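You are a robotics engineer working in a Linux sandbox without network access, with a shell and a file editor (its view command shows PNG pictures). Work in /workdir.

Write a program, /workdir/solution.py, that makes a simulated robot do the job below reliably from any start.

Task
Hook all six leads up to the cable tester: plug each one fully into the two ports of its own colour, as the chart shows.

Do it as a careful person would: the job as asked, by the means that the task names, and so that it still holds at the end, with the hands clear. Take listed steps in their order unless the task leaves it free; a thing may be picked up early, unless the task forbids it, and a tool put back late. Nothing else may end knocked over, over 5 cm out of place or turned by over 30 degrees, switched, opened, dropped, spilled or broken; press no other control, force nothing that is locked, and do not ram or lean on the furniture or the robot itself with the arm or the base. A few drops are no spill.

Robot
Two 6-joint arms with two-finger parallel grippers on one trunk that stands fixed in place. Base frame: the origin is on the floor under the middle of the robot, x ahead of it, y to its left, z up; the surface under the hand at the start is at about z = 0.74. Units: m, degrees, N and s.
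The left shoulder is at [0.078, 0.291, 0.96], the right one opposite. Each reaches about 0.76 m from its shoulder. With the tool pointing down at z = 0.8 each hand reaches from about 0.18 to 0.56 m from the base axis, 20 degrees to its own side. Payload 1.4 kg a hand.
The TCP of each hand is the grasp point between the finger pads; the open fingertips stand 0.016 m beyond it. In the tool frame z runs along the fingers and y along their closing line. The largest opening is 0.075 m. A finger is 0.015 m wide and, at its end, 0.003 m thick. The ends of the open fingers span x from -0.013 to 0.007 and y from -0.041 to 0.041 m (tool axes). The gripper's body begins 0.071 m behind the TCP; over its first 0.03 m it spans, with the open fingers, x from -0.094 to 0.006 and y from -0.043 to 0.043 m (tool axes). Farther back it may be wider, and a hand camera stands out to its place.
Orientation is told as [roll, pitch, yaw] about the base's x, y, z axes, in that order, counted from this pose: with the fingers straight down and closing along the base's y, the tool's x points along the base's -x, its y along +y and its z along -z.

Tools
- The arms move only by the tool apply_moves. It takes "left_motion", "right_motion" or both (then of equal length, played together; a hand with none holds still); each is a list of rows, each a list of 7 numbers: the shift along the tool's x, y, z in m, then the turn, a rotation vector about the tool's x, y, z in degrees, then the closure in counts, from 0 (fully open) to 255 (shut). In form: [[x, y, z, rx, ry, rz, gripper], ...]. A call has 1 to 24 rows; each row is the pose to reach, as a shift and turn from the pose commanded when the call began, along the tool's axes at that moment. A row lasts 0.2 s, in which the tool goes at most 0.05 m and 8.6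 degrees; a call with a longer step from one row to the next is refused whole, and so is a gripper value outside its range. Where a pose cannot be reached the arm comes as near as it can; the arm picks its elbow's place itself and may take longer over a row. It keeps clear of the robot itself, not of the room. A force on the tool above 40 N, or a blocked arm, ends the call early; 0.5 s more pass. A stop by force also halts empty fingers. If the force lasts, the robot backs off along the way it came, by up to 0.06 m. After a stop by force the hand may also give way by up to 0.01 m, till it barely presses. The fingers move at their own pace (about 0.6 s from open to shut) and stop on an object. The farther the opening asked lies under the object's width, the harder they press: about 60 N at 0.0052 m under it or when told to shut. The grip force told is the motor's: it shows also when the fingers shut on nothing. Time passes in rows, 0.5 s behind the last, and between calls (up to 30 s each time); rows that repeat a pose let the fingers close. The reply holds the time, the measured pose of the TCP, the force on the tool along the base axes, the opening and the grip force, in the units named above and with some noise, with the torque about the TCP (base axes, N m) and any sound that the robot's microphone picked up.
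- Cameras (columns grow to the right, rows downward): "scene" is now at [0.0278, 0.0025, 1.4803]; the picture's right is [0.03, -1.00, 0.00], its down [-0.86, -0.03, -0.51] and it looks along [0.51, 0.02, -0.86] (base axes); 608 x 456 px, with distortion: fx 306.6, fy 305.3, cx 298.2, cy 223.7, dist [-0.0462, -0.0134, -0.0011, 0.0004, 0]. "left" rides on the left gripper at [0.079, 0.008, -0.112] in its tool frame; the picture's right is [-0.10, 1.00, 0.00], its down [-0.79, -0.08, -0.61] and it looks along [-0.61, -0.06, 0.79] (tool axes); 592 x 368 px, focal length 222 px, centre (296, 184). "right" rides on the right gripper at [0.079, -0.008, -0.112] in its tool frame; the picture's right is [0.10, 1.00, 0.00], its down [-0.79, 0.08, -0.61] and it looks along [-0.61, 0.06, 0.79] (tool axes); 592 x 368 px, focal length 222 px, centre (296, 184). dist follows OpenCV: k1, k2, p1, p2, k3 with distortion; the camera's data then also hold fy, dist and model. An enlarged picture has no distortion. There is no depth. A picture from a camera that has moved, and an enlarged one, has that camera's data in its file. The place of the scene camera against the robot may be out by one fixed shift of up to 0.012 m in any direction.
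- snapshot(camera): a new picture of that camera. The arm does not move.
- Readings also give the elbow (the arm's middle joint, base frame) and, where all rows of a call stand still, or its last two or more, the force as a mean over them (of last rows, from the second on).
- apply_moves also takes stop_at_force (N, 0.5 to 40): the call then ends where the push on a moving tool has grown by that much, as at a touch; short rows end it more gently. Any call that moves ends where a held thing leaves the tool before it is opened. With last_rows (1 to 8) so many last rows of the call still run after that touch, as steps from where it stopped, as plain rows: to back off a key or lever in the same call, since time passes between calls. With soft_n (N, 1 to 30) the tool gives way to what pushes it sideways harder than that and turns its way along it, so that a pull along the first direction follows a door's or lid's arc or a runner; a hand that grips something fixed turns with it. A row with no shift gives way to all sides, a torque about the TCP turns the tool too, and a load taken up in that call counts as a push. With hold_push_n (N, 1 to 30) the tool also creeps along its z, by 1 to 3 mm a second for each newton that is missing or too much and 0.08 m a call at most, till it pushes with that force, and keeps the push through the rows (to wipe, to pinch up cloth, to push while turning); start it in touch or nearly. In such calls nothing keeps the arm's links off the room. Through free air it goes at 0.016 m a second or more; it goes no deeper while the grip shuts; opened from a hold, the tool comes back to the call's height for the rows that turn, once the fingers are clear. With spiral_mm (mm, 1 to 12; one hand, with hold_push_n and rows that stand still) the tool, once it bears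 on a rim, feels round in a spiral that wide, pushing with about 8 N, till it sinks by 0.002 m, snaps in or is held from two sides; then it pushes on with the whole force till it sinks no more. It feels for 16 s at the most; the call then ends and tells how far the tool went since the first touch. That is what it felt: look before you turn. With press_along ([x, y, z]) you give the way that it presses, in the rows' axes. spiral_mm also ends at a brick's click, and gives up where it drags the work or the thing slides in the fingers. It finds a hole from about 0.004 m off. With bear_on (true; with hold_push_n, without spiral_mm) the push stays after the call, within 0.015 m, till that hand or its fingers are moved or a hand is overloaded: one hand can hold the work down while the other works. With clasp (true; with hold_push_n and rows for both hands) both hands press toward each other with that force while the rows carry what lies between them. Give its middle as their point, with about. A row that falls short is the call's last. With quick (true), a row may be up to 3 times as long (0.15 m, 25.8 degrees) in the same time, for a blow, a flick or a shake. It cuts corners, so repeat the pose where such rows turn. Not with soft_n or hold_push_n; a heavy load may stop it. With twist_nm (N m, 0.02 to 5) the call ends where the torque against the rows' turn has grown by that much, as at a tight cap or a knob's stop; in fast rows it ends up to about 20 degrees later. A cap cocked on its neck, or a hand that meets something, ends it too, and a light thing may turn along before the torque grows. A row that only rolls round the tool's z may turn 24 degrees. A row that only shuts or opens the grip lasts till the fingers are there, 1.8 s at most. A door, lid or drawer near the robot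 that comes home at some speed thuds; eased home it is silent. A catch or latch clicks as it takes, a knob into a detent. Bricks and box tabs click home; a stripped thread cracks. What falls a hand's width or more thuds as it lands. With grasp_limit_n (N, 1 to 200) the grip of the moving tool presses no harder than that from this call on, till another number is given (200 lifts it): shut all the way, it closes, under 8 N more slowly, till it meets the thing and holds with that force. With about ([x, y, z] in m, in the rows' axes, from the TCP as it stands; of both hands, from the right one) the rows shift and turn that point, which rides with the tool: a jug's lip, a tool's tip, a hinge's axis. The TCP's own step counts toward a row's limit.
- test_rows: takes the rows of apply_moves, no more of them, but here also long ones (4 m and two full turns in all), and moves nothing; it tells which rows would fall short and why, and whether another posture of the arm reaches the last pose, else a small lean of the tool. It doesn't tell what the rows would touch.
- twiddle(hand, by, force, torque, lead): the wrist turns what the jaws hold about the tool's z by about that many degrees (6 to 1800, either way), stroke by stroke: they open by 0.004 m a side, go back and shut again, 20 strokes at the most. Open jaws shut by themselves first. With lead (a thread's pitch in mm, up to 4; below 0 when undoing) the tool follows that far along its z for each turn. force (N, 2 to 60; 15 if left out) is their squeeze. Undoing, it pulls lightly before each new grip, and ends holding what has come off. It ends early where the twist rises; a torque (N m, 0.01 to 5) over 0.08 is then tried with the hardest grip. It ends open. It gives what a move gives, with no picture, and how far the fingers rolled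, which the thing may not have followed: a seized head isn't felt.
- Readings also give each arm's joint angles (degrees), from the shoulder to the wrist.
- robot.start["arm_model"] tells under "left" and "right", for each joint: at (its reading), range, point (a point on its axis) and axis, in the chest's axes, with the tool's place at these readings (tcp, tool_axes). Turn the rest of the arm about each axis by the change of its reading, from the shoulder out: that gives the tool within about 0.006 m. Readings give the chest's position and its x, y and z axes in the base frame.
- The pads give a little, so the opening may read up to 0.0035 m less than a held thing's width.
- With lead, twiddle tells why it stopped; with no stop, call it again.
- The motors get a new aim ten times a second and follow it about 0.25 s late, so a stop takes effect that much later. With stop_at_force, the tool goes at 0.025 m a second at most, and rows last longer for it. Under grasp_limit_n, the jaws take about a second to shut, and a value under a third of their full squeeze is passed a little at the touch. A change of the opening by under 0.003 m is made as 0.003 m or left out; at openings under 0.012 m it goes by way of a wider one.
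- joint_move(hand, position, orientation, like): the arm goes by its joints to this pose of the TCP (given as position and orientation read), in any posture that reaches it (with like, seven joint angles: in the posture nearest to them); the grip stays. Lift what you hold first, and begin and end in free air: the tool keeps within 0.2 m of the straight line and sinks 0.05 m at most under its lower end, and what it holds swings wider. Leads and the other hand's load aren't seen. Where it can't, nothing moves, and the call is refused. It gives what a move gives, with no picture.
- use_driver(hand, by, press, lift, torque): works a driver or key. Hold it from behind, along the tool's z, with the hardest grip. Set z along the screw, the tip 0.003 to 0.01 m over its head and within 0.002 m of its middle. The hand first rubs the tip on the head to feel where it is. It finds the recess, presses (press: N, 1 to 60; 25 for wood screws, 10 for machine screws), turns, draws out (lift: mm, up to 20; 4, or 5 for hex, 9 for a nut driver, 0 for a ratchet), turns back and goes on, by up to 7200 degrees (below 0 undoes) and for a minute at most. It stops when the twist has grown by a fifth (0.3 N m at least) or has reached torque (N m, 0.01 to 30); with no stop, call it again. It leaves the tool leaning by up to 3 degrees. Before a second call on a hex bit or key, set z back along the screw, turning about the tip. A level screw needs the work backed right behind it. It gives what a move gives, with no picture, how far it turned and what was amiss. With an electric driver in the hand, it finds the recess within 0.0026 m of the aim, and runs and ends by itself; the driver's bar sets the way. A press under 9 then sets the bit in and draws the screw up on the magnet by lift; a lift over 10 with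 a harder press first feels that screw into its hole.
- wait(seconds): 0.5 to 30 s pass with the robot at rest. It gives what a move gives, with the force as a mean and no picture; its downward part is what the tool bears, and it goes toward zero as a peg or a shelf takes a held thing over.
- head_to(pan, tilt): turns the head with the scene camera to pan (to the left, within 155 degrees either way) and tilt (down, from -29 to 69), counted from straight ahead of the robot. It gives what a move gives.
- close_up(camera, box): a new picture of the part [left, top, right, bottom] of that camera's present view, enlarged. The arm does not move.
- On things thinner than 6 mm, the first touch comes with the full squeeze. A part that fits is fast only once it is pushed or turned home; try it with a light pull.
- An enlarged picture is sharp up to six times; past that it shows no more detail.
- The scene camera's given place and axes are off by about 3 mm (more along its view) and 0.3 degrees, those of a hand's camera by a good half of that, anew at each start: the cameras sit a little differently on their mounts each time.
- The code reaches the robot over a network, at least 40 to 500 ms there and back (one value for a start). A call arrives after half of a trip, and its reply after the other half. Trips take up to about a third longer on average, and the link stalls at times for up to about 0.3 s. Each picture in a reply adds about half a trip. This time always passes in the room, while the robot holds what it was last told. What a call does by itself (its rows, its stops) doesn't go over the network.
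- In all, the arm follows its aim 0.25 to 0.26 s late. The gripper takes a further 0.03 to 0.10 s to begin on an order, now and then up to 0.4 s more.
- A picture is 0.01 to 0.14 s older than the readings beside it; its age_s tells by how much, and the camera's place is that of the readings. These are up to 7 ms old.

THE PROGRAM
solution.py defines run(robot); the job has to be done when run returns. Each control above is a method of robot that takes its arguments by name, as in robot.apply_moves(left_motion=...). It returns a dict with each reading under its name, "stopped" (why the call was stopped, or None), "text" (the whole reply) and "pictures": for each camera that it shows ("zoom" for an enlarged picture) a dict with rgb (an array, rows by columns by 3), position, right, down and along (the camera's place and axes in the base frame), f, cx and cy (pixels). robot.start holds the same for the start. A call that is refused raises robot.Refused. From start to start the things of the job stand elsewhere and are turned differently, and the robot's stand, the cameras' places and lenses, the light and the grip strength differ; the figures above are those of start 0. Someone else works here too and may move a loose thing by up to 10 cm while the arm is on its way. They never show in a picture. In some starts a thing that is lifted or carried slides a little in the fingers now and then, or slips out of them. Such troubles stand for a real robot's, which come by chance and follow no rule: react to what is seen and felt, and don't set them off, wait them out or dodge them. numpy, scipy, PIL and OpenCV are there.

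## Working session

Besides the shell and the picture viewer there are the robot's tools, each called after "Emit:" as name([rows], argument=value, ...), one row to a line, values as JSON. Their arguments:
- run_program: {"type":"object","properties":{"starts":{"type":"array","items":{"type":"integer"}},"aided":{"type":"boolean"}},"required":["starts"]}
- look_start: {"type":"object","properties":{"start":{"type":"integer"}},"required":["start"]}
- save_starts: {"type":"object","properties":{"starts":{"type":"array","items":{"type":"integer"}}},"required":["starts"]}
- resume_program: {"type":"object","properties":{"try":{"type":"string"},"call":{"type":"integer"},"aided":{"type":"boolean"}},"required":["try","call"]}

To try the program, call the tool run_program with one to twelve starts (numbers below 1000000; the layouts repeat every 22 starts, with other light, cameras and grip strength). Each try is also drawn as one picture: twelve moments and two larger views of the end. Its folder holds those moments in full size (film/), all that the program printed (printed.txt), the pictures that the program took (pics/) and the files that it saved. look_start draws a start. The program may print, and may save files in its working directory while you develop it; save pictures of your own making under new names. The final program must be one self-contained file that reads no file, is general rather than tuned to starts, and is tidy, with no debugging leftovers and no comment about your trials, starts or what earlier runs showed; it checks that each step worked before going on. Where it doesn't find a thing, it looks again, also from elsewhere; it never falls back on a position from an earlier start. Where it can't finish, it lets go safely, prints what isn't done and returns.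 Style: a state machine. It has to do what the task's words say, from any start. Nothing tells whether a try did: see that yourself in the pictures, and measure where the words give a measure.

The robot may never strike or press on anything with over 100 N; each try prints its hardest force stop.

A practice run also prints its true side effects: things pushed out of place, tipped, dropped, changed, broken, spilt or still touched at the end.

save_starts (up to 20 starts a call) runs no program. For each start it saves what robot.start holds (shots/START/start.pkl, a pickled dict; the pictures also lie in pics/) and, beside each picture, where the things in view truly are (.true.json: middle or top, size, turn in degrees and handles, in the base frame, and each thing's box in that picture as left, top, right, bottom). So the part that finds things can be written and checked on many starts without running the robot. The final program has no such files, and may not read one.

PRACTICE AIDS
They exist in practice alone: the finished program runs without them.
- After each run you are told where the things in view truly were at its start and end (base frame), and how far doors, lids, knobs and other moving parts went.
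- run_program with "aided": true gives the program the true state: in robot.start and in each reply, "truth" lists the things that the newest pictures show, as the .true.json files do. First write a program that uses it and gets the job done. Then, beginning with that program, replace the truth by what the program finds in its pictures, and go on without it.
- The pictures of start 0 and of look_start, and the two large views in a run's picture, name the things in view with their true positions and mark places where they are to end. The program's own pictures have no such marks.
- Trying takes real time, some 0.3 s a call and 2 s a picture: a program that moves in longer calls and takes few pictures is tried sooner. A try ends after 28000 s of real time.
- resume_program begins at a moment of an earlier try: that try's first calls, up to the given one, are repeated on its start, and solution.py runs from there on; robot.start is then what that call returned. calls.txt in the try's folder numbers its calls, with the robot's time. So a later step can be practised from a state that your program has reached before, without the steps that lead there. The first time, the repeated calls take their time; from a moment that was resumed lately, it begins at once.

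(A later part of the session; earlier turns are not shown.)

```bash
cd /workdir && cat src/70_plan.py
```

```text
# --------------------------------------------------------------------------
# Choosing the next move. A "place" is a level pose on a plug or cable, with x
# toward the pin; a "stance" is the hand's pose in that frame.
# --------------------------------------------------------------------------

GRASP_BACK, GRASP_HEIGHT = 19 * MM, 2.5 * MM    # the pinch behind a body's front and over its underside
GRASP_ROOM = 16 * MM                            # how much wider than a thing the fingers open
SLACK_SPAN, TAUT_SPAN = 0.33, 0.42              # distances between the two plugs of a lead
LANDING = -0.045                                # where the pins of a hanging lead are set on the table
HALF_LEAD = int(CABLE_LENGTH / STRIDE / 2) + 2
# The bow that a hooked-up lead makes, from a port: x, and y toward its other port.
BOW = np.array([[0, 0], [-46, 0], [-68, 7], [-90, 26], [-120, 62], [-150, 105], [-200, 175]]) * MM
# Fingers that come down askew turn a plug into line as they shut.
PLUGGING_STANCES = [pose(rotation=euler(yaw=yaw)) for yaw in (0, 12, -12, 24, -24, 32, -32, 40, -40)]
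STANCES = PLUGGING_STANCES[:5] + [pose(euler(yaw=yaw) @ [-pitch / 8 * MM, 0, 0], euler(0, pitch, yaw))
                                  for yaw, pitch in ((0, 20), (0, 40), (180, 40), (180, 20), (180, 0))]
UPRIGHT_STANCES = [stance for stance in STANCES if angles(stance)[1] > 30]


def hanging(count):
    """The heights along a cable that comes out of a seated plug."""
    return np.interp(np.arange(count) * STRIDE, [0, 0.05, 0.2, 0.27, 0.42], [PORT_HEIGHT, 0.038, 0.015, 0.015, 0.038])


def bow_of(colour):
    return np.vstack([along_line(PORTS[colour, box][:2] + BOW * [1, -np.sign(middle)], STRIDE)
                      for box, middle in BOXES.items()])


def place_on(plug, kind):
    middle = apply(plug, [-GRASP_BACK, 0, 0])
    return level(middle, middle[2] - kind.height / 2 + GRASP_HEIGHT, heading(plug))


def places_along(line):
    ways = -np.gradient(line, axis=0)
    return np.array([level(point, 0.0, np.degrees(np.arctan2(way[1], way[0]))) for point, way in zip(line, ways)])


def slid(place, bearing, lengths):
    """The place moved by each of these lengths in one direction."""
    return np.array([shifted(place, length * euler(yaw=bearing)[:, 0]) for length in lengths])


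def peeling_path(start, spot, length):
    """The poses in which a hand lifts a lead till it hangs free, sets its pins down and lays it out backward."""
    top, room = length + 0.05, min(LANDING - spot[0, 3], length - 0.03)
    over, landing = shifted(start, [min(0.04, -0.12 - start[0, 3]), 0, 0]), shifted(spot, [room, 0, 0])
    return [at_height(start, 0.04), at_height(over, top), at_height(landing, top),
            at_height(landing, length - 0.01), at_height(spot, max(length - room - 0.04, 6 * MM))]


def extra_room(stance):
    """How much wider the fingers have to open when they come down far askew."""
    return 0.7 * MM * max(np.degrees(np.arcsin(abs(stance[0, 1]))) - 24.5, 0)


def hindrance(places, opening, nose, points):
    """From 0 to 1, how nearly things with these points get between the fingers or lie over the nose."""
    local = (np.vstack([points, [9, 9, 9]]) - places[:, None, :3, 3]) @ places[:, :3, :3]
    x, aside = local[..., 0], np.maximum(np.abs(local[..., 1]) - opening / 2, 0)
    caught = 1 - ramp(np.hypot(x, 1.5 * aside), 3 * MM, 16 * MM)
    overhead = (local[..., 2] > 10 * MM) & (x > 0) & (x < nose) & (aside == 0)
    return np.maximum(caught, 0.4 * overhead).max(1)


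def nearest(points, others):
    """Each point's distance from the nearest of the others, seen from above."""
    others = np.vstack([np.reshape(others, (-1, 2)), [9, 9]])
    return np.linalg.norm(points[:, None, :2] - others, axis=2).min(1)


class End:
    """A loose end of a lead: the box it belongs in, its plug's pose if seen, and its cable from there."""

    def __init__(self, colour, box, plug, cable):
        self.colour, self.box, self.plug, self.cable = colour, box, plug, cable[:HALF_LEAD]
        self.name, self.mate_name = (colour, box), (colour, other_box(box))
        self.kind, self.port, self.outward = PLUGS[colour], PORTS[colour, box], np.sign(BOXES[box])
        self.opening, self.nose = self.kind.width + GRASP_ROOM, GRASP_BACK + self.kind.pin
        self.place = None if plug is None else place_on(plug, self.kind)
        self.point = cable[0] if plug is None else self.place[:2, 3]
        self.distance = abs(self.point[1] - self.port[1])
        self.strand = np.c_[self.cable, np.full(len(self.cable), 3 * MM)]
        if plug is not None:
            body = patch(np.linspace(-self.kind.length, 4 * MM, 8), np.array([-0.4, 0.4]) * self.kind.width)
            self.strand = np.vstack([self.strand, apply(plug, body)])

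    def room_inside(self, points):
        """How far points lie from the mate's port toward this end's own."""
        return (points[..., 1] - PORTS[self.mate_name][1]) * self.outward

    def hindrance(self, points):
        return hindrance(self.place[None], self.opening, self.nose, points)[0]


class Move:
    """An arm takes an end at a place and plugs it in, or lifts, slides, tugs or peels it to a spot."""

    def __init__(self, way, end, arm, stance, place, spot=None, length=0.0):
        self.way, self.end, self.arm, self.stance, self.place, self.spot = way, end, arm, stance, place, spot
        self.length = length        # how far a peeled lead hangs down
        self.by_cable = way in ("tug", "peel")
        self.opening = GRASP_ROOM if self.by_cable else end.opening + extra_room(stance)


class Layout:
    """The loose ends and everything in their way, as one survey of the table shows them."""

    def __init__(self, table, seated):
        self.table, self.seated = table, seated
        self.ends, self.strands, self.cables = {}, {}, {}
        self.blocks = np.array([BEHIND_BOXES, *map(box_block, BOXES), *(plug_block(*name) for name in seated)])
        for colour in COLOURS:
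            self.read_lead(colour)
        self.strands.update({name: end.strand for name, end in self.ends.items()})

    def read_lead(self, colour):
        table, tail = self.table, PLUGS[colour].tail
        filled = [box for box in BOXES if (colour, box) in self.seated]
        empty = [box for box in BOXES if box not in filled]
        found = table.plugs(colour, filled)[:len(empty)] if empty else []
        plugs, cables = [plug for plug, _ in found], [cable for _, cable in found]
        for box in filled:
            port = PORTS[colour, box]
            cables.append(table.trace(colour, table.along_sight(port + tail, MAP_HEIGHT), 180))
            near = cables[-1][:HALF_LEAD if empty else None]
            strand = table.along_sight(np.c_[near, np.full(len(near), MAP_HEIGHT)], hanging(len(near)))
            self.strands[colour, box] = np.vstack([np.linspace(port, port + tail, 9), strand])
        self.cables[colour] = [cable[:HALF_LEAD + 4] for cable in cables]
        if len(cables) == 1 and len(cables[0]) > HALF_LEAD:
            cables.insert(len(plugs), cables[0][::-1])
            plugs.append(None)
        if len(plugs) == 2:
            # The plug from which the cable runs anticlockwise goes to the left box, which leaves no loop.
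            ring = np.vstack([cables[0][:HALF_LEAD], cables[1][:HALF_LEAD][::-1]])
            if cv2.contourArea(ring.astype(np.float32), oriented=True) < 0:
                empty.reverse()
        for box, plug, cable in zip(empty, plugs, cables):
            self.ends[colour, box] = End(colour, box, plug, cable)

    def others(self, end, but=()):
        """Points along all the other ends of leads."""
        return np.vstack([np.zeros((0, 3))] + [points for name, points in self.strands.items()
                                               if name != end.name and name not in but])

    def clearance(self, pinch, opening):
        """The hand's distance from the boxes and from the seated plugs."""
        points = apply(pinch, hand_points(opening))[:, None]
        return np.linalg.norm(points - np.clip(points, self.blocks[:, 0], self.blocks[:, 1]), axis=2).min()

    def neighbours(self, end):
        return [other for other in self.ends.values() if other.colour != end.colour]

    def covered_by(self, end):
        """How many loose plugs would lie under this lead once it is hooked up."""
        bow = np.insert(bow_of(end.colour), 2, PORT_HEIGHT, axis=1)
        return sum(other.hindrance(bow) for other in self.neighbours(end) if other.plug is not None)

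    def crossings(self, lower, upper):
        """The points at which one lead lies under another."""
        return np.vstack([np.zeros((0, 2))] + [self.table.crossings(lower, cable, [upper])
                                               for cable in self.cables[lower]])

    def is_pinned(self, end):
        """Whether this end's cable first meets one of the other loose leads from below."""
        cable = np.vstack([end.cable, self.strands.get(end.mate_name, end.strand)[HALF_LEAD::-1, :2]])

        def first(crossings):
            return np.min(np.flatnonzero(nearest(cable, crossings) < 8 * MM), initial=len(cable))

        return any(first(self.crossings(end.colour, colour)) < first(self.crossings(colour, end.colour))
                   for colour in {other.colour for other in self.neighbours(end)})

    def journey(self, colour):
        """How far to the left a lead has to go to lie between its ports."""
        return np.mean([PORTS[colour, box][1] for box in BOXES]) - np.mean([cable[0, 1] for cable in self.cables[colour]])

    def needs_unlinking(self, end):
        """Of two linked leads that go the same way, one with round plugs is peeled, else the outer one."""
        def rank(colour):
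            return PLUGS[colour].is_round, abs(self.journey(colour))

        return any(rank(end.colour) > rank(colour) and self.journey(end.colour) * self.journey(colour) > 0
                   and len(self.crossings(end.colour, colour)) and len(self.crossings(colour, end.colour))
                   for colour in {other.colour for other in self.neighbours(end)})

    def lies_askew(self, end):
        """Whether a loose lead points sideways or backward, so that turning one plug to its port would kink it."""
        way = np.mean([half.cable[0] - half.cable[-1] for half in (end, self.ends[end.mate_name])], axis=0)
        return np.linalg.norm(way) > 0.07 and unit(way)[0] < 0.15

    def passes_loose_plugs(self, end, goal):
        return any((other.point[1] - end.point[1]) * (other.point[1] - goal[1]) < 0 for other in self.neighbours(end))

    def retreat(self, end):
        """How far a plug has to be drawn back before it can be lifted without hooking a cable."""
        x, y, z = apply(inv(end.place), self.others(end)).T
        overhead = (z > 10 * MM) & (x > 0) & (np.abs(y) < end.opening / 2)
        return np.max(end.nose + 0.02 - x[overhead], initial=0.012)


class Planner:
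    """Picks the move that gets on with the job and least disturbs the leads that are still loose."""

    def __init__(self, layout, arms, setbacks):
        self.layout, self.arms, self.setbacks = layout, arms, setbacks

    def best_move(self, peeled):
        layout, ends = self.layout, self.layout.ends.values()
        grips = {end.name: self.free_grips(end) for end in ends}
        peels = {end.colour: self.peel(end) for end in ends if end.outward > 0 and end.mate_name in layout.ends
                 and self.needs_peeling(end, peeled.count(end.colour))}
        costs = {end.name: 0.9 if peels.get(end.colour) else self.cost(end, not grips[end.name]) for end in ends}
        ranked = sorted(ends, key=lambda end: costs[end.name])
        log("  ranks", " ".join("%s-%s%s %.1f" % (e.colour[:3], e.box[0], "" if grips[e.name] else "!", costs[e.name]) for e in ranked))
        return next(filter(None, (peels.get(end.colour) or self.move_for(end, grips[end.name]) for end in ranked)), None)

    # -- Which end is next

    def needs_peeling(self, end, peels):
        """Whether a loose lead is laid out anew: when it is linked, lies askew or cannot be got at otherwise."""
        stubborn = len(self.setbacks[end.name] + self.setbacks[end.mate_name]) >= 4 * (peels + 1)
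        return peels < 3 and (stubborn or self.layout.lies_askew(end) or self.layout.needs_unlinking(end))

    def must_make_way(self, end):
        """Whether this end lies where its mate, which is nearer its port, would have to cross it."""
        mate = self.layout.ends.get(end.mate_name)
        return mate is not None and mate.distance < end.distance and end.room_inside(end.point) < 0.028

    def cost(self, end, stuck):
        """First the plugs near their ports, then their mates from the middle out, then the outlying leads."""
        layout, mate = self.layout, self.layout.ends.get(end.mate_name)
        cost = 0.5 * len(self.setbacks[end.name])
        if mate is None:
            return (cost + 1 + 6 * abs(PORTS[end.mate_name][1]) + 1.5 * layout.is_pinned(end)
                    + 0.2 * layout.covered_by(end) + 0.5 * stuck)
        near, far = sorted((end, mate), key=lambda either: either.distance)
        first = far if self.must_make_way(far) else near
        outlying = ramp(-far.room_inside(far.point), 0.02, 0.07)
        if stuck:
            return cost + 0.8 + 4.2 * outlying + (end is not first) * (1 - outlying)
        return cost + near.distance + abs(end.point[1]) + 5.5 * outlying + 6 * (end is not first)

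    # -- How the hand can take it

    def can_stand(self, arm, pinch, opening):
        return self.layout.clearance(pinch, opening) > 3 * MM and arm.reaches(pinch)

    def grips(self, place, opening, stances=STANCES):
        """The arms and stances in which a place can be taken, the plainest first."""
        arms = sorted(self.arms, key=lambda arm: -arm.outward * (place[1, 3] - arm.base[1, 3]))
        return [(arm, stance) for stance in stances for arm in arms if self.can_stand(arm, place @ stance, opening)]

    def tries_at(self, end, point):
        """How often taking this end at this point has come to nothing."""
        return sum(np.linalg.norm(point - tried) < 0.012 for tried in self.setbacks[end.name])

    def free_grips(self, end):
        if end.plug is None or self.tries_at(end, end.point) > 1 or end.hindrance(self.layout.others(end)) > 0.8:
            return []
        return self.grips(end.place, end.opening)

    def plugging_grips(self, end, place):
        home = pose(end.port - [GRASP_BACK - 8 * MM, 0, 5 * MM])
        arms = sorted(self.arms, key=lambda arm: -arm.outward * (end.port[1] - arm.base[1, 3]))
        arms = [arm for arm in arms if arm.reaches(home)]
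        return ((arm, stance) for stance in PLUGGING_STANCES for arm in arms
                if self.can_stand(arm, place @ stance, end.opening + extra_room(stance)))

    # -- Where it goes

    def move_for(self, end, grips):
        if not grips:
            blocker = self.blocker(end)
            return blocker and self.drag(blocker) or self.drag(end)
        if self.must_make_way(end):
            return self.lift(end, grips) or self.plug(end) or self.drag(end)
        return self.plug(end) or self.lift(end, grips) or self.drag(end)

    def blocker(self, end):
        """Another loose plug that keeps the fingers off this one and can itself be taken."""
        for other in self.layout.ends.values():
            if (other is not end and end.plug is not None and np.linalg.norm(other.point - end.point) < 0.08
                    and len(self.setbacks[other.name]) <= len(self.setbacks[end.name])
                    and end.hindrance(other.strand) > 0.8 and self.free_grips(other)):
                return other
        return None

    def anchor(self, end):
        mate = self.layout.ends.get(end.mate_name)
        return PORTS[end.mate_name][:2] if mate is None else mate.point

    def plug(self, end):
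        grip = next(self.plugging_grips(end, end.place), None)
        if grip is None or np.linalg.norm(self.anchor(end) - end.port[:2]) > TAUT_SPAN:
            return None
        return Move("plug", end, *grip, end.place)

    def reseat(self, name, gap):
        """Pushes home a plug that hangs part way out of its port."""
        end = End(*name, pose(PORTS[name] - [gap, 0, 0]), np.zeros((0, 2)))
        grip = next(self.plugging_grips(end, end.place), None)
        return grip and Move("reseat", end, *grip, end.place)

    def resting_turns(self, end, points):
        """By how many degrees the springy cable turns a plug outward that is laid on each of these points."""
        chords = points - self.anchor(end)
        bends = np.arcsin(np.minimum(np.linalg.norm(chords, axis=1) / (CABLE_LENGTH + 0.06), 1))
        return np.clip(0.7 * np.degrees(bends - np.arcsin(unit(chords)[:, 0])), -20, 70)

    def resting_spots(self, end):
        """Places for a plug between its ports."""
        points = patch(np.arange(-0.26, -0.055, 0.015), span(0.36, 0.012))[:, :2]
        chords = points - self.anchor(end)
        points = points[(end.room_inside(points) > 0.045) & (np.linalg.norm(chords, axis=1) < SLACK_SPAN)
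                        & (chords[:, 1] * end.outward > 0.04) & (points[:, 0] + end.nose < -0.012)]
        return np.reshape([level(point, GRASP_HEIGHT, end.outward * turn)
                           for point, turn in zip(points, self.resting_turns(end, points))], (-1, 4, 4))

    def recoil(self, end, spot):
        """Where a plug may end up that is laid on a spot; a loop in its cable turns it farther than usual."""
        beyond = end.outward * heading(end.place) - self.resting_turns(end, end.point[None])[0]
        turn = end.outward * np.clip(beyond, 0, 40) * (end.mate_name in self.layout.seated)
        return shifted(spot, [0, -0.03 * end.outward, 0]) @ pose(rotation=euler(yaw=turn))

    def lift(self, end, grips, start=None):
        """Lays a plug on a free spot, if possible one from which an arm can take it to its port."""
        spots, others = self.resting_spots(end), self.layout.others(end)
        points = spots[:, :2, 3]
        costs = 4 * np.linalg.norm(points - (end.point if start is None else start), axis=1)
        costs += 2 * (nearest(points, self.setbacks[end.name] + [end.point]) < 0.02)
        for ahead, weight in ((0, 2), (0.015, 1), (-0.015, 1), (-0.04, 0.6)):
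            costs += weight * hindrance(spots @ pose([ahead, 0, 0]), end.opening + 8 * MM, end.nose, others)
        for crossing in self.layout.table.crossings(end.colour, end.cable, set(COLOURS) - {end.colour})[:1]:
            costs += 6 * ramp(unit(points - crossing) @ unit(crossing - end.point), 0.1, 0.6)
        costs += [1.5 * self.layout.passes_loose_plugs(end, point) for point in points]
        shortening = np.linalg.norm(end.point - end.cable[-1]) - np.linalg.norm(points - end.cable[-1], axis=1)
        costs += 8 * np.maximum(shortening - 0.05, 0)
        best, least = None, 7.0
        for _ in range(min(40, len(spots))):
            spot, cost = spots[np.argmin(costs)], costs.min()
            if cost >= least:
                break
            grip = next((grip for grip in grips if self.can_stand(grip[0], spot @ grip[1], end.opening + 6 * MM)), None)
            onward = next(self.plugging_grips(end, self.recoil(end, spot)), None) if grip else None
            if onward:
                cost += 100 * extra_room(onward[1])
            elif grip:
                cost += 1.2 if self.must_make_way(end) else 2 + 6 * abs(spot[1, 3] - end.port[1])
                costs += (np.abs(points[:, 1] - spot[1, 3]) < 0.015) * 0.3
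            if grip and cost < least:
                best, least = Move("lift", end, *grip, end.place, spot), cost
            costs += (np.linalg.norm(points - spot[:2, 3], axis=1) < 0.02) * 9
        return best

    def rolled(self, move):
        """A pose of the hand that tips a flat plug, held on its side, most of the way over; None if there is no room."""
        turn = 58 * (-1) ** len(self.setbacks[move.end.name])
        pinches = (at_height(place, 9 * MM) @ pose(rotation=euler(roll)) @ move.stance
                   for place in slid(move.place, heading(move.place) + 180, (0.005, 0.02, 0.04, 0.06))
                   for roll in (turn, -turn))
        return next((pinch for pinch in pinches if self.can_stand(move.arm, pinch, move.opening)), None)

    def lanes(self, middle, others):
        """Where across the table a lead may be laid out, the freest lanes near its middle first."""
        lanes = span(0.38, 0.01)
        costs = 7 * np.abs(lanes - middle)
        for xs, weight in ((np.arange(-0.16, -0.02, 0.02), 2), (np.arange(-0.3, -0.16, 0.02), 0.5)):
            room = nearest(patch(xs, lanes), others[:, :2]).reshape(len(xs), -1).min(0)
            costs += weight * (1 - ramp(room, 0, 0.1))
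        for _ in range(6):
            lane = lanes[np.argmin(costs)]
            costs[np.abs(lanes - lane) < 0.025] = np.inf
            yield lane

    def peel(self, first):
        """Takes a lead as near its bend as it lies free, to lay it out in a lane that the arm can reach."""
        ends = first, self.layout.ends[first.mate_name]
        others, takes = self.layout.others(first, but=[first.mate_name]), []
        for end in ends:
            places = places_along(end.cable)
            lengths = CABLE_LENGTH / 2 + np.abs(CABLE_LENGTH / 2 - STRIDE * np.arange(len(places)))
            takes += [(length + 0.15 * blocked, end, place, length - end.kind.tail[0] + end.kind.pin, arm, stance)
                      for length, blocked, place in zip(lengths, hindrance(places, GRASP_ROOM, 0, others), places)
                      if blocked < 0.5 and length < 0.75 * CABLE_LENGTH and not self.tries_at(end, place[:2, 3])
                      for arm, stance in self.grips(place, GRASP_ROOM, UPRIGHT_STANCES)]
        for lane in self.lanes(np.mean([end.point[1] for end in ends]), others):
            for _, end, place, length, arm, stance in sorted(takes, key=lambda take: take[0]):
                spots = (level([x, lane], 0.0, 90 * end.outward) for x in np.arange(LANDING + 0.03 - length, -0.2, 0.01))
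                spot = next((spot for spot in spots if self.can_stand(arm, spot @ stance, GRASP_ROOM)), None)
                if spot is not None and arm.can_follow(peeling_path(place @ stance, spot @ stance, length)):
                    return Move("peel", end, arm, stance, place, spot, length)
        return None

    def awkwardness(self, end, places):
        """How hard the plug would be to take at each of these places."""
        x, y = places[:, :2, 3].T
        return (1.5 * hindrance(places, end.opening + 0.015, end.nose, self.layout.others(end))
                + 1.5 * ramp(x, -0.09, -0.03) + ramp(-x, 0.2, 0.28) + ramp(np.abs(y), 0.36, 0.5))

    def drag(self, end):
        """Draws a plug that cannot be lifted as it lies into the open, by its body or by its cable."""
        others, lengths, choices = self.layout.others(end), np.arange(12) * 0.01, []
        loose = self.layout.others(end, but=self.layout.seated)
        takes = [("tug", GRASP_ROOM, 2 * i, place) for i, place in enumerate(places_along(end.cable)[::2]) if i]
        takes += [] if end.plug is None else [("slide", end.opening, 0, end.place)]
        for way, opening, index, place in takes:
            options = []
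            for turn in span(150, 30) if way == "slide" else span(60, 30):
                spots = results = slid(place, heading(place) + 180 + turn, lengths)
                blocked = hindrance(spots, opening, 0, others)
                if way == "slide":
                    costs = 0.5 * blocked[0] + 25 * np.maximum.accumulate(blocked) * np.maximum(lengths - 0.035, 0)
                    costs[2:] += 1.2 * np.maximum.accumulate(hindrance(spots[2:], opening, 0, loose))
                else:
                    trail = np.vstack([end.point, end.cable[1:index], spots[:, :2, 3]])
                    results = places_along(along_line(trail, 0.01))[:len(lengths)]
                    costs = 3 * blocked[0] + 0.25 * np.cumsum(np.maximum.accumulate(blocked)) + abs(turn) / 200
                costs += self.awkwardness(end, results) + 3 * np.abs(lengths - 0.05)
                options.append((costs[3:].min(), spots[3 + np.argmin(costs[3:])]))
            handicap = 4 * index * STRIDE + 0.8 * self.tries_at(end, place[:2, 3])
            choices += [(cost + handicap, way, opening, index, place, spot) for cost, spot in options]
        grips = {}
        for cost, way, opening, index, place, spot in sorted(choices, key=lambda choice: choice[0]):
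            if index not in grips:
                grips[index] = self.grips(place, opening + 4 * MM)
            for arm, stance in grips[index]:
                if self.can_stand(arm, spot @ stance, opening + 4 * MM):
                    log("  drag cost", cost, index)
                    return Move(way, end, arm, stance, place, spot)
        return None
```

```bash
cd /workdir && cat src/80_job.py; cat dev.py
```

```text
# --------------------------------------------------------------------------
# The job, as a state machine: each state does one step, checks it and
# returns the next state.
# --------------------------------------------------------------------------

HEAD_POSES = ((0, 58), (14, 54), (-14, 54), (0, 45), (30, 50), (-30, 50))
SAFE_HEIGHT = 0.07              # a pinch this high clears the seated plugs and their cables
HOVER = 0.023
GAP, HIGH = 4 * MM, 0.7 * MM    # the pin's tip is lined up this far before and over the port's middle
FLUSH_GAP = 0.8 * MM            # a plug that is seen to stand off farther is pushed home again
LATCHED_GAP = 2.6 * MM          # up to here it has snapped in already
END_ON = 12                     # degrees of dip from which the camera cannot tell how a held plug points
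BACKDROPS = {"red": "blue", "blue": "red", "black": "yellow", "yellow": "green", "green": "yellow", "white": "green"}
TABLE_SEARCH = pose_grid([span(0.015, 0.003), span(0.011, 0.0012), 0], [0, 0, span(16, 4)])
TABLE_DOUBT = spread([6, 6, 1.5], [1, 2, 10])
RAISED_SEARCH = pose_grid([span(0.009, 0.003), span(0.006, 0.0012), 0], [0, span(30, 15), span(12, 6)])
HAND_SEARCH = pose_grid([span(0.01, 0.002), 0, span(0.005, 0.001)], [0, span(21, 3), 0])
HAND_DOUBT = spread([3, 0.5, 3], [1, 8, 1])
SLIP_SEARCH = pose_grid([np.arange(-14, 1) * MM, 0, span(MM, 0.5 * MM)], [0, 0, 0])
MOVE_LIMIT, RESEAT_LIMIT, REFUSAL_LIMIT = 50, 3, 4


class Job:
    def __init__(self, robot):
        self.link = Link(robot)
        self.head = Head(self.link)
        self.arms = [Arm(self.link, side) for side in ("left", "right")]
        self.seated = set()
        self.in_doubt = False           # whether the seated plugs need a look
        self.setbacks = {name: [] for name in PORTS}    # where each end was taken without getting it home
        self.peeled, self.reseated = [], []
        self.gaps = {}                  # how far the seated plugs stood off their ports at the last look
        self.moves_made = self.fruitless_looks = self.entries = self.refusals = 0
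        self.layout = self.move = self.arm = self.end = None
        self.held = self.taken = None   # the plug's pose in the pinch's frame, now and as it was gripped
        self.depth = 0.0                # how far the pin is in its port

    def run(self):
        state = self.set_up
        while state:
            try:
                state = state()
            except self.link.robot.Refused:
                log("NOTE refused", __import__("traceback").format_exc())
                self.refusals += 1
                state = self.set_down if self.arm and self.refusals < REFUSAL_LIMIT else self.report

    # -- Getting ready

    def set_up(self):
        for arm in self.arms:
            arm.park()
        if not any(self.head.find_tester(*aim) for aim in HEAD_POSES):
            return self.report
        return self.survey if all(self.calibrate(arm) for arm in self.arms) else self.report

    def calibrate(self, arm):
        """Finds the camera's place on the hand, then the hand's true pose from two looks at the ports."""
        arm.base, out = self.head.base, arm.outward
        for y in (0.42, 0.36, 0.24, 0.12):
            arm.move(pose([-0.2, y * out, 0.12], euler(pitch=35)), pace=0.04)
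            if arm.find_mount():
                break
        good_looks = 0
        for x, y, z, pitch, yaw in ((-0.15, 0.25, 0.1, 10, -10), (-0.1, 0.12, 0.07, 0, 0),
                                    (-0.12, 0.18, 0.08, 5, 0), (-0.1, 0.22, 0.07, 0, 0)):
            arm.move(pose([x, y * out, z], euler(0, pitch, yaw * out)))
            good_looks += arm.look() is not None
            if good_looks == 2:
                break
        arm.move(at_height(arm.pinch, 0.15))
        arm.park()
        return good_looks == 2

    # -- Choosing

    def survey(self):
        self.layout = Layout(self.head.survey(wide=self.fruitless_looks > 0), set(self.seated))
        tag(seated=self.seated, setbacks={k: list(v) for k, v in self.setbacks.items()}, errors=[a.errors.copy() for a in self.arms])
        if len(self.seated) == len(PORTS) or self.in_doubt or "pop" in self.link.sounds:
            return self.inspect
        return self.plan

    def planner(self):
        return Planner(self.layout, self.arms, self.setbacks)

    def plan(self):
        move = self.planner().best_move(self.peeled)
        return self.look_again if move is None else self.begin(move)

    def look_again(self):
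        log("LOOK AGAIN")
        while self.fruitless_looks < 3:
            self.fruitless_looks += 1
            if self.head.find_tester(*HEAD_POSES[self.fruitless_looks % 3]):
                return self.survey
        return self.give_up

    def measure_gaps(self):
        """Looks whether the plugs that were seated are still home, from elsewhere too if one seems not to be."""
        gaps = self.gaps = dict.fromkeys(sorted(self.seated), np.inf)
        for aim in HEAD_POSES[:3]:
            if max(gaps.values(), default=0) > FLUSH_GAP and self.head.find_tester(*aim):
                gaps.update({name: min(gap, gaps[name]) for name, gap in self.head.plug_gaps(gaps).items()})
        return gaps

    def inspect(self):
        """Has a plug that stands off pushed home again, and one that has come out plugged in anew."""
        self.link.sounds, self.in_doubt, gaps = "", False, self.measure_gaps()
        spent = {name for name in gaps if self.reseated.count(name) >= RESEAT_LIMIT}
        self.seated = {name for name, gap in gaps.items() if gap < (LATCHED_GAP if name in spent else np.inf)}
        for name in sorted(self.seated - spent):
            if gaps[name] > FLUSH_GAP:
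                self.reseated.append(name)
                self.layout, self.in_doubt = Layout(self.layout.table, self.seated - {name}), True
                move = self.planner().reseat(name, gaps[name])
                return self.survey if move is None else self.begin(move)
        return self.report if len(self.seated) == len(PORTS) else self.survey

    def begin(self, move):
        if self.move and self.move.way == move.way == "lift" and self.end.name == move.end.name:
            self.setbacks[self.end.name].append(self.move.place[:2, 3])
        self.move, self.arm, self.end, self.depth = move, move.arm, move.end, 0.0
        tag(move=(self.end.name, self.arm.side, move.place @ move.stance, move.spot, move.way))
        log("=====", self.moves_made, *self.end.name, self.arm.side, move.way.upper(), show(move.place)[[0, 1, 5]], show(move.stance)[4:], "" if move.spot is None else show(move.spot)[[0, 1, 5]])
        self.moves_made += 1
        self.peeled += [self.end.colour] * (move.way == "peel")
        self.fruitless_looks = self.entries = 0
        return self.approach if self.moves_made <= MOVE_LIMIT else self.give_up

    def failed(self, state):
        self.setbacks[self.end.name].append(self.move.place[:2, 3])
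        log("FAILED in", __import__("sys")._getframe(1).f_code.co_name)
        return state

    # -- Taking hold

    def approach(self):
        arm, grasp = self.arm, self.move.place @ self.move.stance
        arm.opening = self.move.opening
        if not arm.move(at_height(grasp, 0.14), shifted(grasp, SAFE_HEIGHT * UP), pace=0.04):
            return self.failed(self.clear)
        arm.look()
        if not arm.move(shifted(grasp, HOVER * UP), pace=0.02):
            return self.failed(self.clear)
        arm.look()
        if self.move.way == "reseat":
            return self.reseat
        return self.take_cable if self.move.by_cable else self.take_plug

    def sight_plug(self):
        """The plug's pose as the hand's camera sees it, on the table or raised by a cable; None if not there."""
        arm, end, outline = self.arm, self.end, Silhouette(self.end.colour)
        middle = apply(end.plug, end.kind.middle)
        view = arm.zoom(apply(inv(arm.pinch), middle), 3)
        plug, share = outline.fit(view, inv(arm.camera), end.plug, TABLE_SEARCH, TABLE_DOUBT)
        log("  sight", show(offset(end.plug, plug)), share)
        if share < 0.6 and end.colour in SIDEWAYS:
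            tipped, better = Silhouette(end.colour, SIDEWAYS).fit(
                view, inv(arm.camera), at_height(end.plug, end.kind.width / 2), TABLE_SEARCH, TABLE_DOUBT)
            log("  sight sideways", show(offset(end.plug, tipped)), better)
            if better > share + 0.15:
                plug, share = at_height(tipped, end.kind.height / 2), better
        for height in middle[2] + np.array([0.005, 0.015, 0.025]) if share < 0.6 else ():
            guess = shifted(end.plug, self.layout.table.along_sight(middle, height) - middle)
            raised, better = outline.fit(view, inv(arm.camera), guess, RAISED_SEARCH, spread(4, [15, 15, 10]))
            log("  sight raised", show(offset(end.plug, raised)), better)
            if better > share + 0.15:
                plug, share = raised, better - 0.15
        return plug if share > (0.25 if self.move.way == "slide" else 0.4) else None

    def shut_at(self, place):
        arm, grasp = self.arm, place @ self.move.stance
        arm.lower(grasp)
        ahead, _, above = offset(grasp, arm.pinch)[:3]
        if ahead > 3 * MM and above < 4 * MM and self.move.way == "plug":
            arm.move(grasp @ pose([-ahead, 0, max(above, 0)]), pace=0.004)
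        if not self.move.by_cable:
            arm.grip(0, LIGHT_GRIP)
            log("  light", arm.reading("gripper_width") / MM, arm.reading("gripper_force"))
        # The full squeeze is kept from a plug that is caught together with something else.
        if self.move.by_cable or arm.reading("gripper_width") < self.end.kind.width + 1.5 * MM:
            arm.grip(0)
        log("  shut", show(offset(grasp, arm.pinch)), "width", arm.reading("gripper_width") / MM, self.end.kind.width / MM, arm.reading("gripper_force"))

    def holding(self):
        width, kind = self.arm.reading("gripper_width"), self.end.kind
        if self.move.by_cable:
            return 0.5 * MM < width < 8 * MM
        return kind.width - 3 * MM < width < kind.width + 0.3 * MM and not self.holding_sideways()

    def holding_sideways(self):
        kind = self.end.kind
        return not kind.is_round and kind.height - 3 * MM < self.arm.reading("gripper_width") < kind.height

    def take_plug(self):
        plug = self.sight_plug()
        if plug is None:
            return self.failed(self.clear)
        dip = np.clip(angles(plug)[1], 0, 25) * (self.move.way == "plug")
        self.shut_at(place_on(plug, self.end.kind) @ pose(rotation=euler(pitch=dip)))
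        held = inv(self.arm.pinch) @ plug
        self.held = self.taken = pose([np.hypot(*held[:2, 3]), 0, held[2, 3]], euler(pitch=angles(held)[1]))
        if not self.holding():
            return self.failed(self.roll_over if self.holding_sideways() else self.let_go)
        return {"plug": self.carry, "lift": self.lay_down, "slide": self.drag}[self.move.way]

    def take_cable(self):
        self.shut_at(at_height(self.move.place, -3 * MM))
        self.arm.zoom([0, 0, 0.005], 2.5)  # DEV
        # A cable that is nipped at the very fingertips shows no width, yet can be drawn along the table.
        if not (self.holding() or self.move.way == "tug" and self.arm.pinch[2, 3] < 2 * MM):
            return self.failed(self.let_go)
        return self.peel if self.move.way == "peel" else self.drag

    # -- Carrying

    def drag(self):
        move, height = self.move, 5 * MM
        self.arm.move(at_height(self.arm.pinch, height), at_height(move.spot @ move.stance, height), pace=0.012)
        self.setbacks[self.end.name].append(move.place[:2, 3])
        return self.let_go

    def roll_over(self):
        """Tips a flat plug that lies on its side onto its face."""
        arm = self.arm
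        rolled = self.planner().rolled(self.move)
        log("NOTE roll", None if rolled is None else show(rolled))
        if rolled is None:
            return self.drag if self.move.way == "slide" else self.let_go
        upright = pose(rolled[:3, 3], arm.pinch[:3, :3])
        arm.move(upright, shifted(rolled, 4 * MM * UP), rolled, pace=0.02)
        arm.grip(self.move.opening)
        away = rolled @ inv(PINCH) @ pose([0, 0, -0.035]) @ PINCH
        arm.move(away, at_height(upright, 0.05), pace=0.02)
        return self.clear

    def peel(self):
        """Lifts a lead by its bend till it hangs free of the others, and lays it out again, plugs first."""
        arm, move = self.arm, self.move
        lifted, high, across, *down = peeling_path(arm.pinch, move.spot @ move.stance, move.length)
        laid = arm.move(lifted, high, pace=0.02) and arm.move(across, pace=0.02) and arm.move(*down, pace=0.015)
        return self.let_go if laid else self.failed(self.set_down)

    def bring_to(self, target, retreat):
        """Draws the held plug back, lifts it over the other leads and brings it down to a pose."""
        start = self.arm.pinch
        back = shifted(start, -retreat * (start @ inv(self.move.stance))[:3, 0])
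        rise = 0.2 if self.layout.passes_loose_plugs(self.end, target[:2, 3]) else 0.05
        height = SAFE_HEIGHT + rise * np.linalg.norm((target - back)[:2, 3])
        over = [at_height(self.arm.between(back, target, share), height) for share in (0.2, 0.7)]
        return self.arm.move(at_height(back, start[2, 3] + 0.01), at_height(back, SAFE_HEIGHT), *over,
                             at_height(target, SAFE_HEIGHT), target, pace=0.025)

    def lay_down(self):
        spot = self.move.spot @ self.move.stance
        if not (self.bring_to(shifted(spot, HOVER * UP), self.layout.retreat(self.end)) and self.holding()):
            return self.failed(self.set_down)
        self.arm.look()
        self.arm.lower(spot)
        return self.let_go

    def put_back(self):
        """Lays the plug down near its port, to be taken anew."""
        self.move.stance = np.eye(4)
        move = self.planner().lift(self.end, [(self.arm, self.move.stance)], self.arm.pinch[:2, 3])
        self.move.spot = self.move.place if move is None else move.spot
        log("  put back", show(self.move.spot))
        return self.lay_down

    def pinch_for(self, depth, high=0.0):
        """The pinch's pose at which the pin is this deep in its port."""
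        return pose(self.end.port + [depth - self.end.kind.pin, 0, high]) @ inv(self.held)

    def gauging_pose(self):
        """A pose in which the held plug stands out well from what the camera sees behind it."""
        sight = self.held[:3, 3] + 0.3 * self.end.kind.height * UP - self.arm.mount[:3, 3]
        band = PORTS[BACKDROPS[self.end.colour], self.end.box] + 0.018 * UP
        return pose(band - sight * (1 + 0.045 / sight[0]) - self.arm.mount[:3, 3])

    def carry(self):
        arrived = self.bring_to(self.gauging_pose(), self.layout.retreat(self.end))
        if not self.holding():
            return self.failed(self.set_down)
        return self.gauge if arrived else self.failed(self.put_back)

    # -- Plugging in

    def gauge(self):
        """Measures how the plug sits in the fingers, and whether it can go home like that."""
        arm = self.arm
        arm.look()
        view = arm.zoom(apply(self.held, self.end.kind.middle), 5)
        held, share = Silhouette(self.end.colour, glare=1).fit(view, inv(arm.mount), self.taken, HAND_SEARCH, HAND_DOUBT)
        log("  gauge", show(held), "change", show(offset(self.held, held))[[0, 2, 4]], share)
        if share < 0.35 or angles(held)[1] > END_ON + 4 * len(self.setbacks[self.end.name][2:]):
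            return self.failed(self.put_back)
        self.held = held
        home = self.pinch_for(self.end.kind.pin)
        log("  clearance", self.layout.clearance(home, self.end.kind.width) / MM)
        if self.layout.clearance(home, self.end.kind.width) < 3 * MM or not arm.joints_for(home)[1]:
            return self.failed(self.put_back)
        return self.line_up

    def tip(self, pinch):
        """Where the pin's tip is, from the middle of its port."""
        return apply(pinch @ self.held, [self.end.kind.pin, 0, 0]) - self.end.port

    def line_up(self):
        arm, before = self.arm, self.pinch_for(-0.015)
        arm.move(at_height(before, arm.pinch[2, 3]), before, pace=0.015)
        for attempt in range(7):
            arm.settle(self.pinch_for(-GAP, HIGH))
            seen = arm.look() is not None
            miss = self.tip(arm.pinch) - [-GAP, 0, HIGH]
            log("    miss", miss / MM, "sag", np.degrees(arm.sag))
            if not self.holding():
                return self.failed(self.set_down)
            if seen and np.linalg.norm(miss[1:]) < (1.0 + 0.15 * attempt) * MM:
                return self.feed
        return self.withdraw

    def press(self, steps):
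        """Goes through depths and forces along the pin, then looks how far off the port's axis its tip is."""
        axis, front = self.held[:3, 0], self.held[:3, 3]
        targets = [self.pinch_for(depth, HIGH * (depth < 2 * MM)) for depth, _ in steps]
        heard = len(self.link.sounds)
        self.arm.follow(targets, [force * np.r_[axis, np.cross(front, axis)] for _, force in steps])
        if "snap" in self.link.sounds[heard:]:
            self.seated.add(self.end.name)
        seen = self.arm.look(learn=False)
        tip = self.tip(self.arm.pinch if seen is None else seen)
        log("    press to %.1f f %.0f" % (steps[-1][0] / MM, max(f for _, f in steps)), "tip", tip / MM, self.arm.reading("force"))
        self.depth = tip[0]
        return np.linalg.norm(tip[1:])

    def feed(self):
        """Eases the pin in by short steps, pressing harder only while it is on the port's axis."""
        force, goal = 3.0, max(self.end.kind.pin - 11 * MM, 3 * MM)
        aside = self.press([(-1.5 * MM, 0), (0, 0), (1.5 * MM, 0), (3 * MM, 0.5), (4 * MM, 1.5), (4 * MM, force)])
        for _ in range(12):
            if self.end.name in self.seated or self.depth > (goal if force < 14 else 4 * MM) and aside < 3.5 * MM:
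                return self.press_home
            if aside > (2.2 * MM if self.depth < 1.5 * MM else 3.5 * MM) or force > 14:
                break
            before = self.depth
            ahead = min(before + 5 * MM, self.end.kind.pin)
            aside = self.press([((before + ahead) / 2, force), (ahead, force + 2), (ahead, force + 2)])
            force += 3.5 * (self.depth < before + 2.5 * MM)
        return self.withdraw

    def reseat(self):
        """Squarely grips a plug that stands off its port and pushes it home; the next look tells whether it went."""
        arm, grasp, gap = self.arm, self.move.place @ self.move.stance, -self.end.plug[0, 3]
        arm.settle(shifted(grasp, 0.04 * UP))
        arm.look()
        arm.move(grasp, pace=0.006)
        arm.grip(0)
        arm.look(learn=False)  # DEV
        log("  regrip", show(offset(self.move.place @ self.move.stance, arm.pinch)), "gap", gap / MM, "width", arm.reading("gripper_width") / MM)
        if not self.holding():
            return self.let_go
        self.held = self.taken = inv(arm.pinch) @ self.end.plug
        self.depth = self.end.kind.pin - gap
        tries = self.reseated.count(self.end.name)
        if gap > LATCHED_GAP and tries > 1:
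            self.seated.remove(self.end.name)
            return self.press_home
        self.push(16 + 4 * tries)
        return self.let_go

    def push(self, top):
        """One firm push. The wrist is relieved again within the call."""
        ahead = np.clip(self.end.kind.pin, self.depth + MM, self.depth + 8 * MM)
        return self.press([(ahead - MM, force) for force in np.linspace(8, top, 4)]
                          + [(ahead, top * share) for share in (1, 1, 0.66, 0.33, 0.05)])

    def press_home(self):
        """Pushes harder each time till the plug snaps in, then once more to have it fully home."""
        aside = 0.0
        for top in (20, 26, 32, 34, 34):
            if self.end.name in self.seated or aside > 4.5 * MM:
                break
            aside = self.push(top)
        if self.end.name not in self.seated:
            return self.check_flush if aside < 2 * MM else self.withdraw
        self.push(20)
        return self.let_go

    def check_flush(self):
        """After the hardest push with no snap heard, a plug that is seen to sit against its port counts as home."""
        arm, outline = self.arm, Silhouette(self.end.colour, glare=1)
        view = arm.zoom(apply(self.held, self.end.kind.middle), 5)
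        held, score = outline.search(view, inv(arm.mount), self.held, SLIP_SEARCH)
        log("NOTE flush?", self.depth / MM, show(offset(self.held, held)), score)
        if self.depth + offset(self.held, held)[0] < self.end.kind.pin - MM:
            return self.withdraw
        self.seated.add(self.end.name)
        self.in_doubt = True
        return self.let_go

    def withdraw(self):
        """Draws the pin out again, for another try or to lay the plug down."""
        log("WITHDRAW")
        force = 4.0
        for _ in range(14):
            before = self.depth
            if before < 1.5 * MM:
                break
            self.press([(before - MM, -force / 3), (before - 2 * MM, -force * 2 / 3), (before - 3 * MM, -force),
                        (before - 3 * MM, -force), (before - 5 * MM, -2)])
            force = min(force + 5, 30) if self.depth > before - 2 * MM else 6.0
        self.seated.discard(self.end.name)
        self.arm.move(self.pinch_for(-0.015), pace=0.008)
        self.arm.take_up_slack()
        self.depth = 0.0
        self.entries += 1
        if not self.holding():
            return self.failed(self.set_down)
        if self.entries >= 4:
            return self.failed(self.put_back)
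        target = self.gauging_pose()
        self.arm.move(at_height(self.arm.pinch, target[2, 3]), target)
        return self.gauge

    # -- Leaving

    def set_down(self):
        """Lowers whatever the fingers still hold to the table."""
        arm = self.arm
        if arm.opening == 0 and arm.reading("gripper_width") > 0.5 * MM:
            below = at_height(arm.pinch, 2 * GRASP_HEIGHT)
            if self.layout.clearance(below, self.move.opening) > 3 * MM and arm.reaches(below):
                arm.move(shifted(below, HOVER * UP), pace=0.02)
            else:
                below = self.move.place @ self.move.stance
                self.bring_to(shifted(below, HOVER * UP), 0.0)
            arm.lower(below)
        return self.let_go

    def let_go(self):
        arm = self.arm
        arm.move(arm.pinch)
        arm.grip(max(arm.reading("gripper_width") + 9 * MM, 14 * MM))
        return self.clear

    def clear(self):
        arm = self.arm
        start = arm.pinch
        arm.move(shifted(start @ pose([-4 * MM, 0, 0]), 0.05 * UP),
                 at_height(shifted(start, [-0.03, 0, 0]), 0.17), pace=0.025)
        arm.park()
        return self.survey

    def give_up(self):
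        self.measure_gaps()
        return self.report

    def report(self):
        missing = [" ".join(name) for name in PORTS if name not in self.seated or self.gaps.get(name, 0) > FLUSH_GAP]
        log("GIVE UP" if missing else "FINISHED", missing)
        print("Not fully plugged in: " + ", ".join(missing) if missing else "All six leads are hooked up.")


def run(robot):
    Job(robot).run()
import pickle, time, traceback, zlib
np.set_printoptions(precision=2, suppress=True, linewidth=220)
LOG=[]; LINES=[]; CLOCK=[0.0]
def log(*a):
    LINES.append('%4d %6.1f '%(len(LOG)-1,CLOCK[0])+' '.join(('%.2f'%x if isinstance(x,(float,np.floating)) else str(x)) for x in a))
def tag(**k): LOG[-1][3].update({a:(b.copy() if hasattr(b,'copy') else b) for a,b in k.items()})
def _slim(r):
    r=dict(r); r['pictures']={c:dict(p,rgb=cv2.imencode('.jpg',np.ascontiguousarray(p['rgb'][:,:,::-1]),[cv2.IMWRITE_JPEG_QUALITY,97,cv2.IMWRITE_JPEG_SAMPLING_FACTOR,cv2.IMWRITE_JPEG_SAMPLING_FACTOR_444])[1]) for c,p in r.get('pictures',{}).items()}
    return r
class Rec:
    def __init__(s,robot): s.r=robot; s.start=robot.start; s.Refused=robot.Refused; LOG.append(('start',{},_slim(robot.start),{}))
    def __getattr__(s,n):
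        if n.startswith('__'): raise AttributeError(n)
        def f(**k):
            t=time.time(); r=getattr(s.r,n)(**k); LOG.append((n,k,_slim(r),dict(dt=time.time()-t)))
            CLOCK[0]=r.get('time_s',CLOCK[0])
            extra=[l for l in r['text'].split('\n') if not l.startswith(('left_','right_','time_s','chest','head pan','left joints','right joints','taken','stops so far')) and 'has an f' not in l]
            if extra: log('   >>',extra)
            return r
        return f
_main=globals().get('experiment') or run
def run(robot):
    t=time.time(); c=time.process_time()
    try: _main(Rec(robot))
    except Exception: log(traceback.format_exc()); print(traceback.format_exc())
    pickle.dump(LOG,open('log.pkl','wb')); open('log.txt','w').write('\n'.join(LINES)+'\n'); print('real %.0f cpu %.0f'%(time.time()-t,time.process_time()-c))
def show(d):
    if d.shape==(4,4): return np.r_[d[:3,3]/MM,angles(d)].round(1)
    return np.r_[d[:3]/MM,np.degrees(d[3:])].round(1)
```

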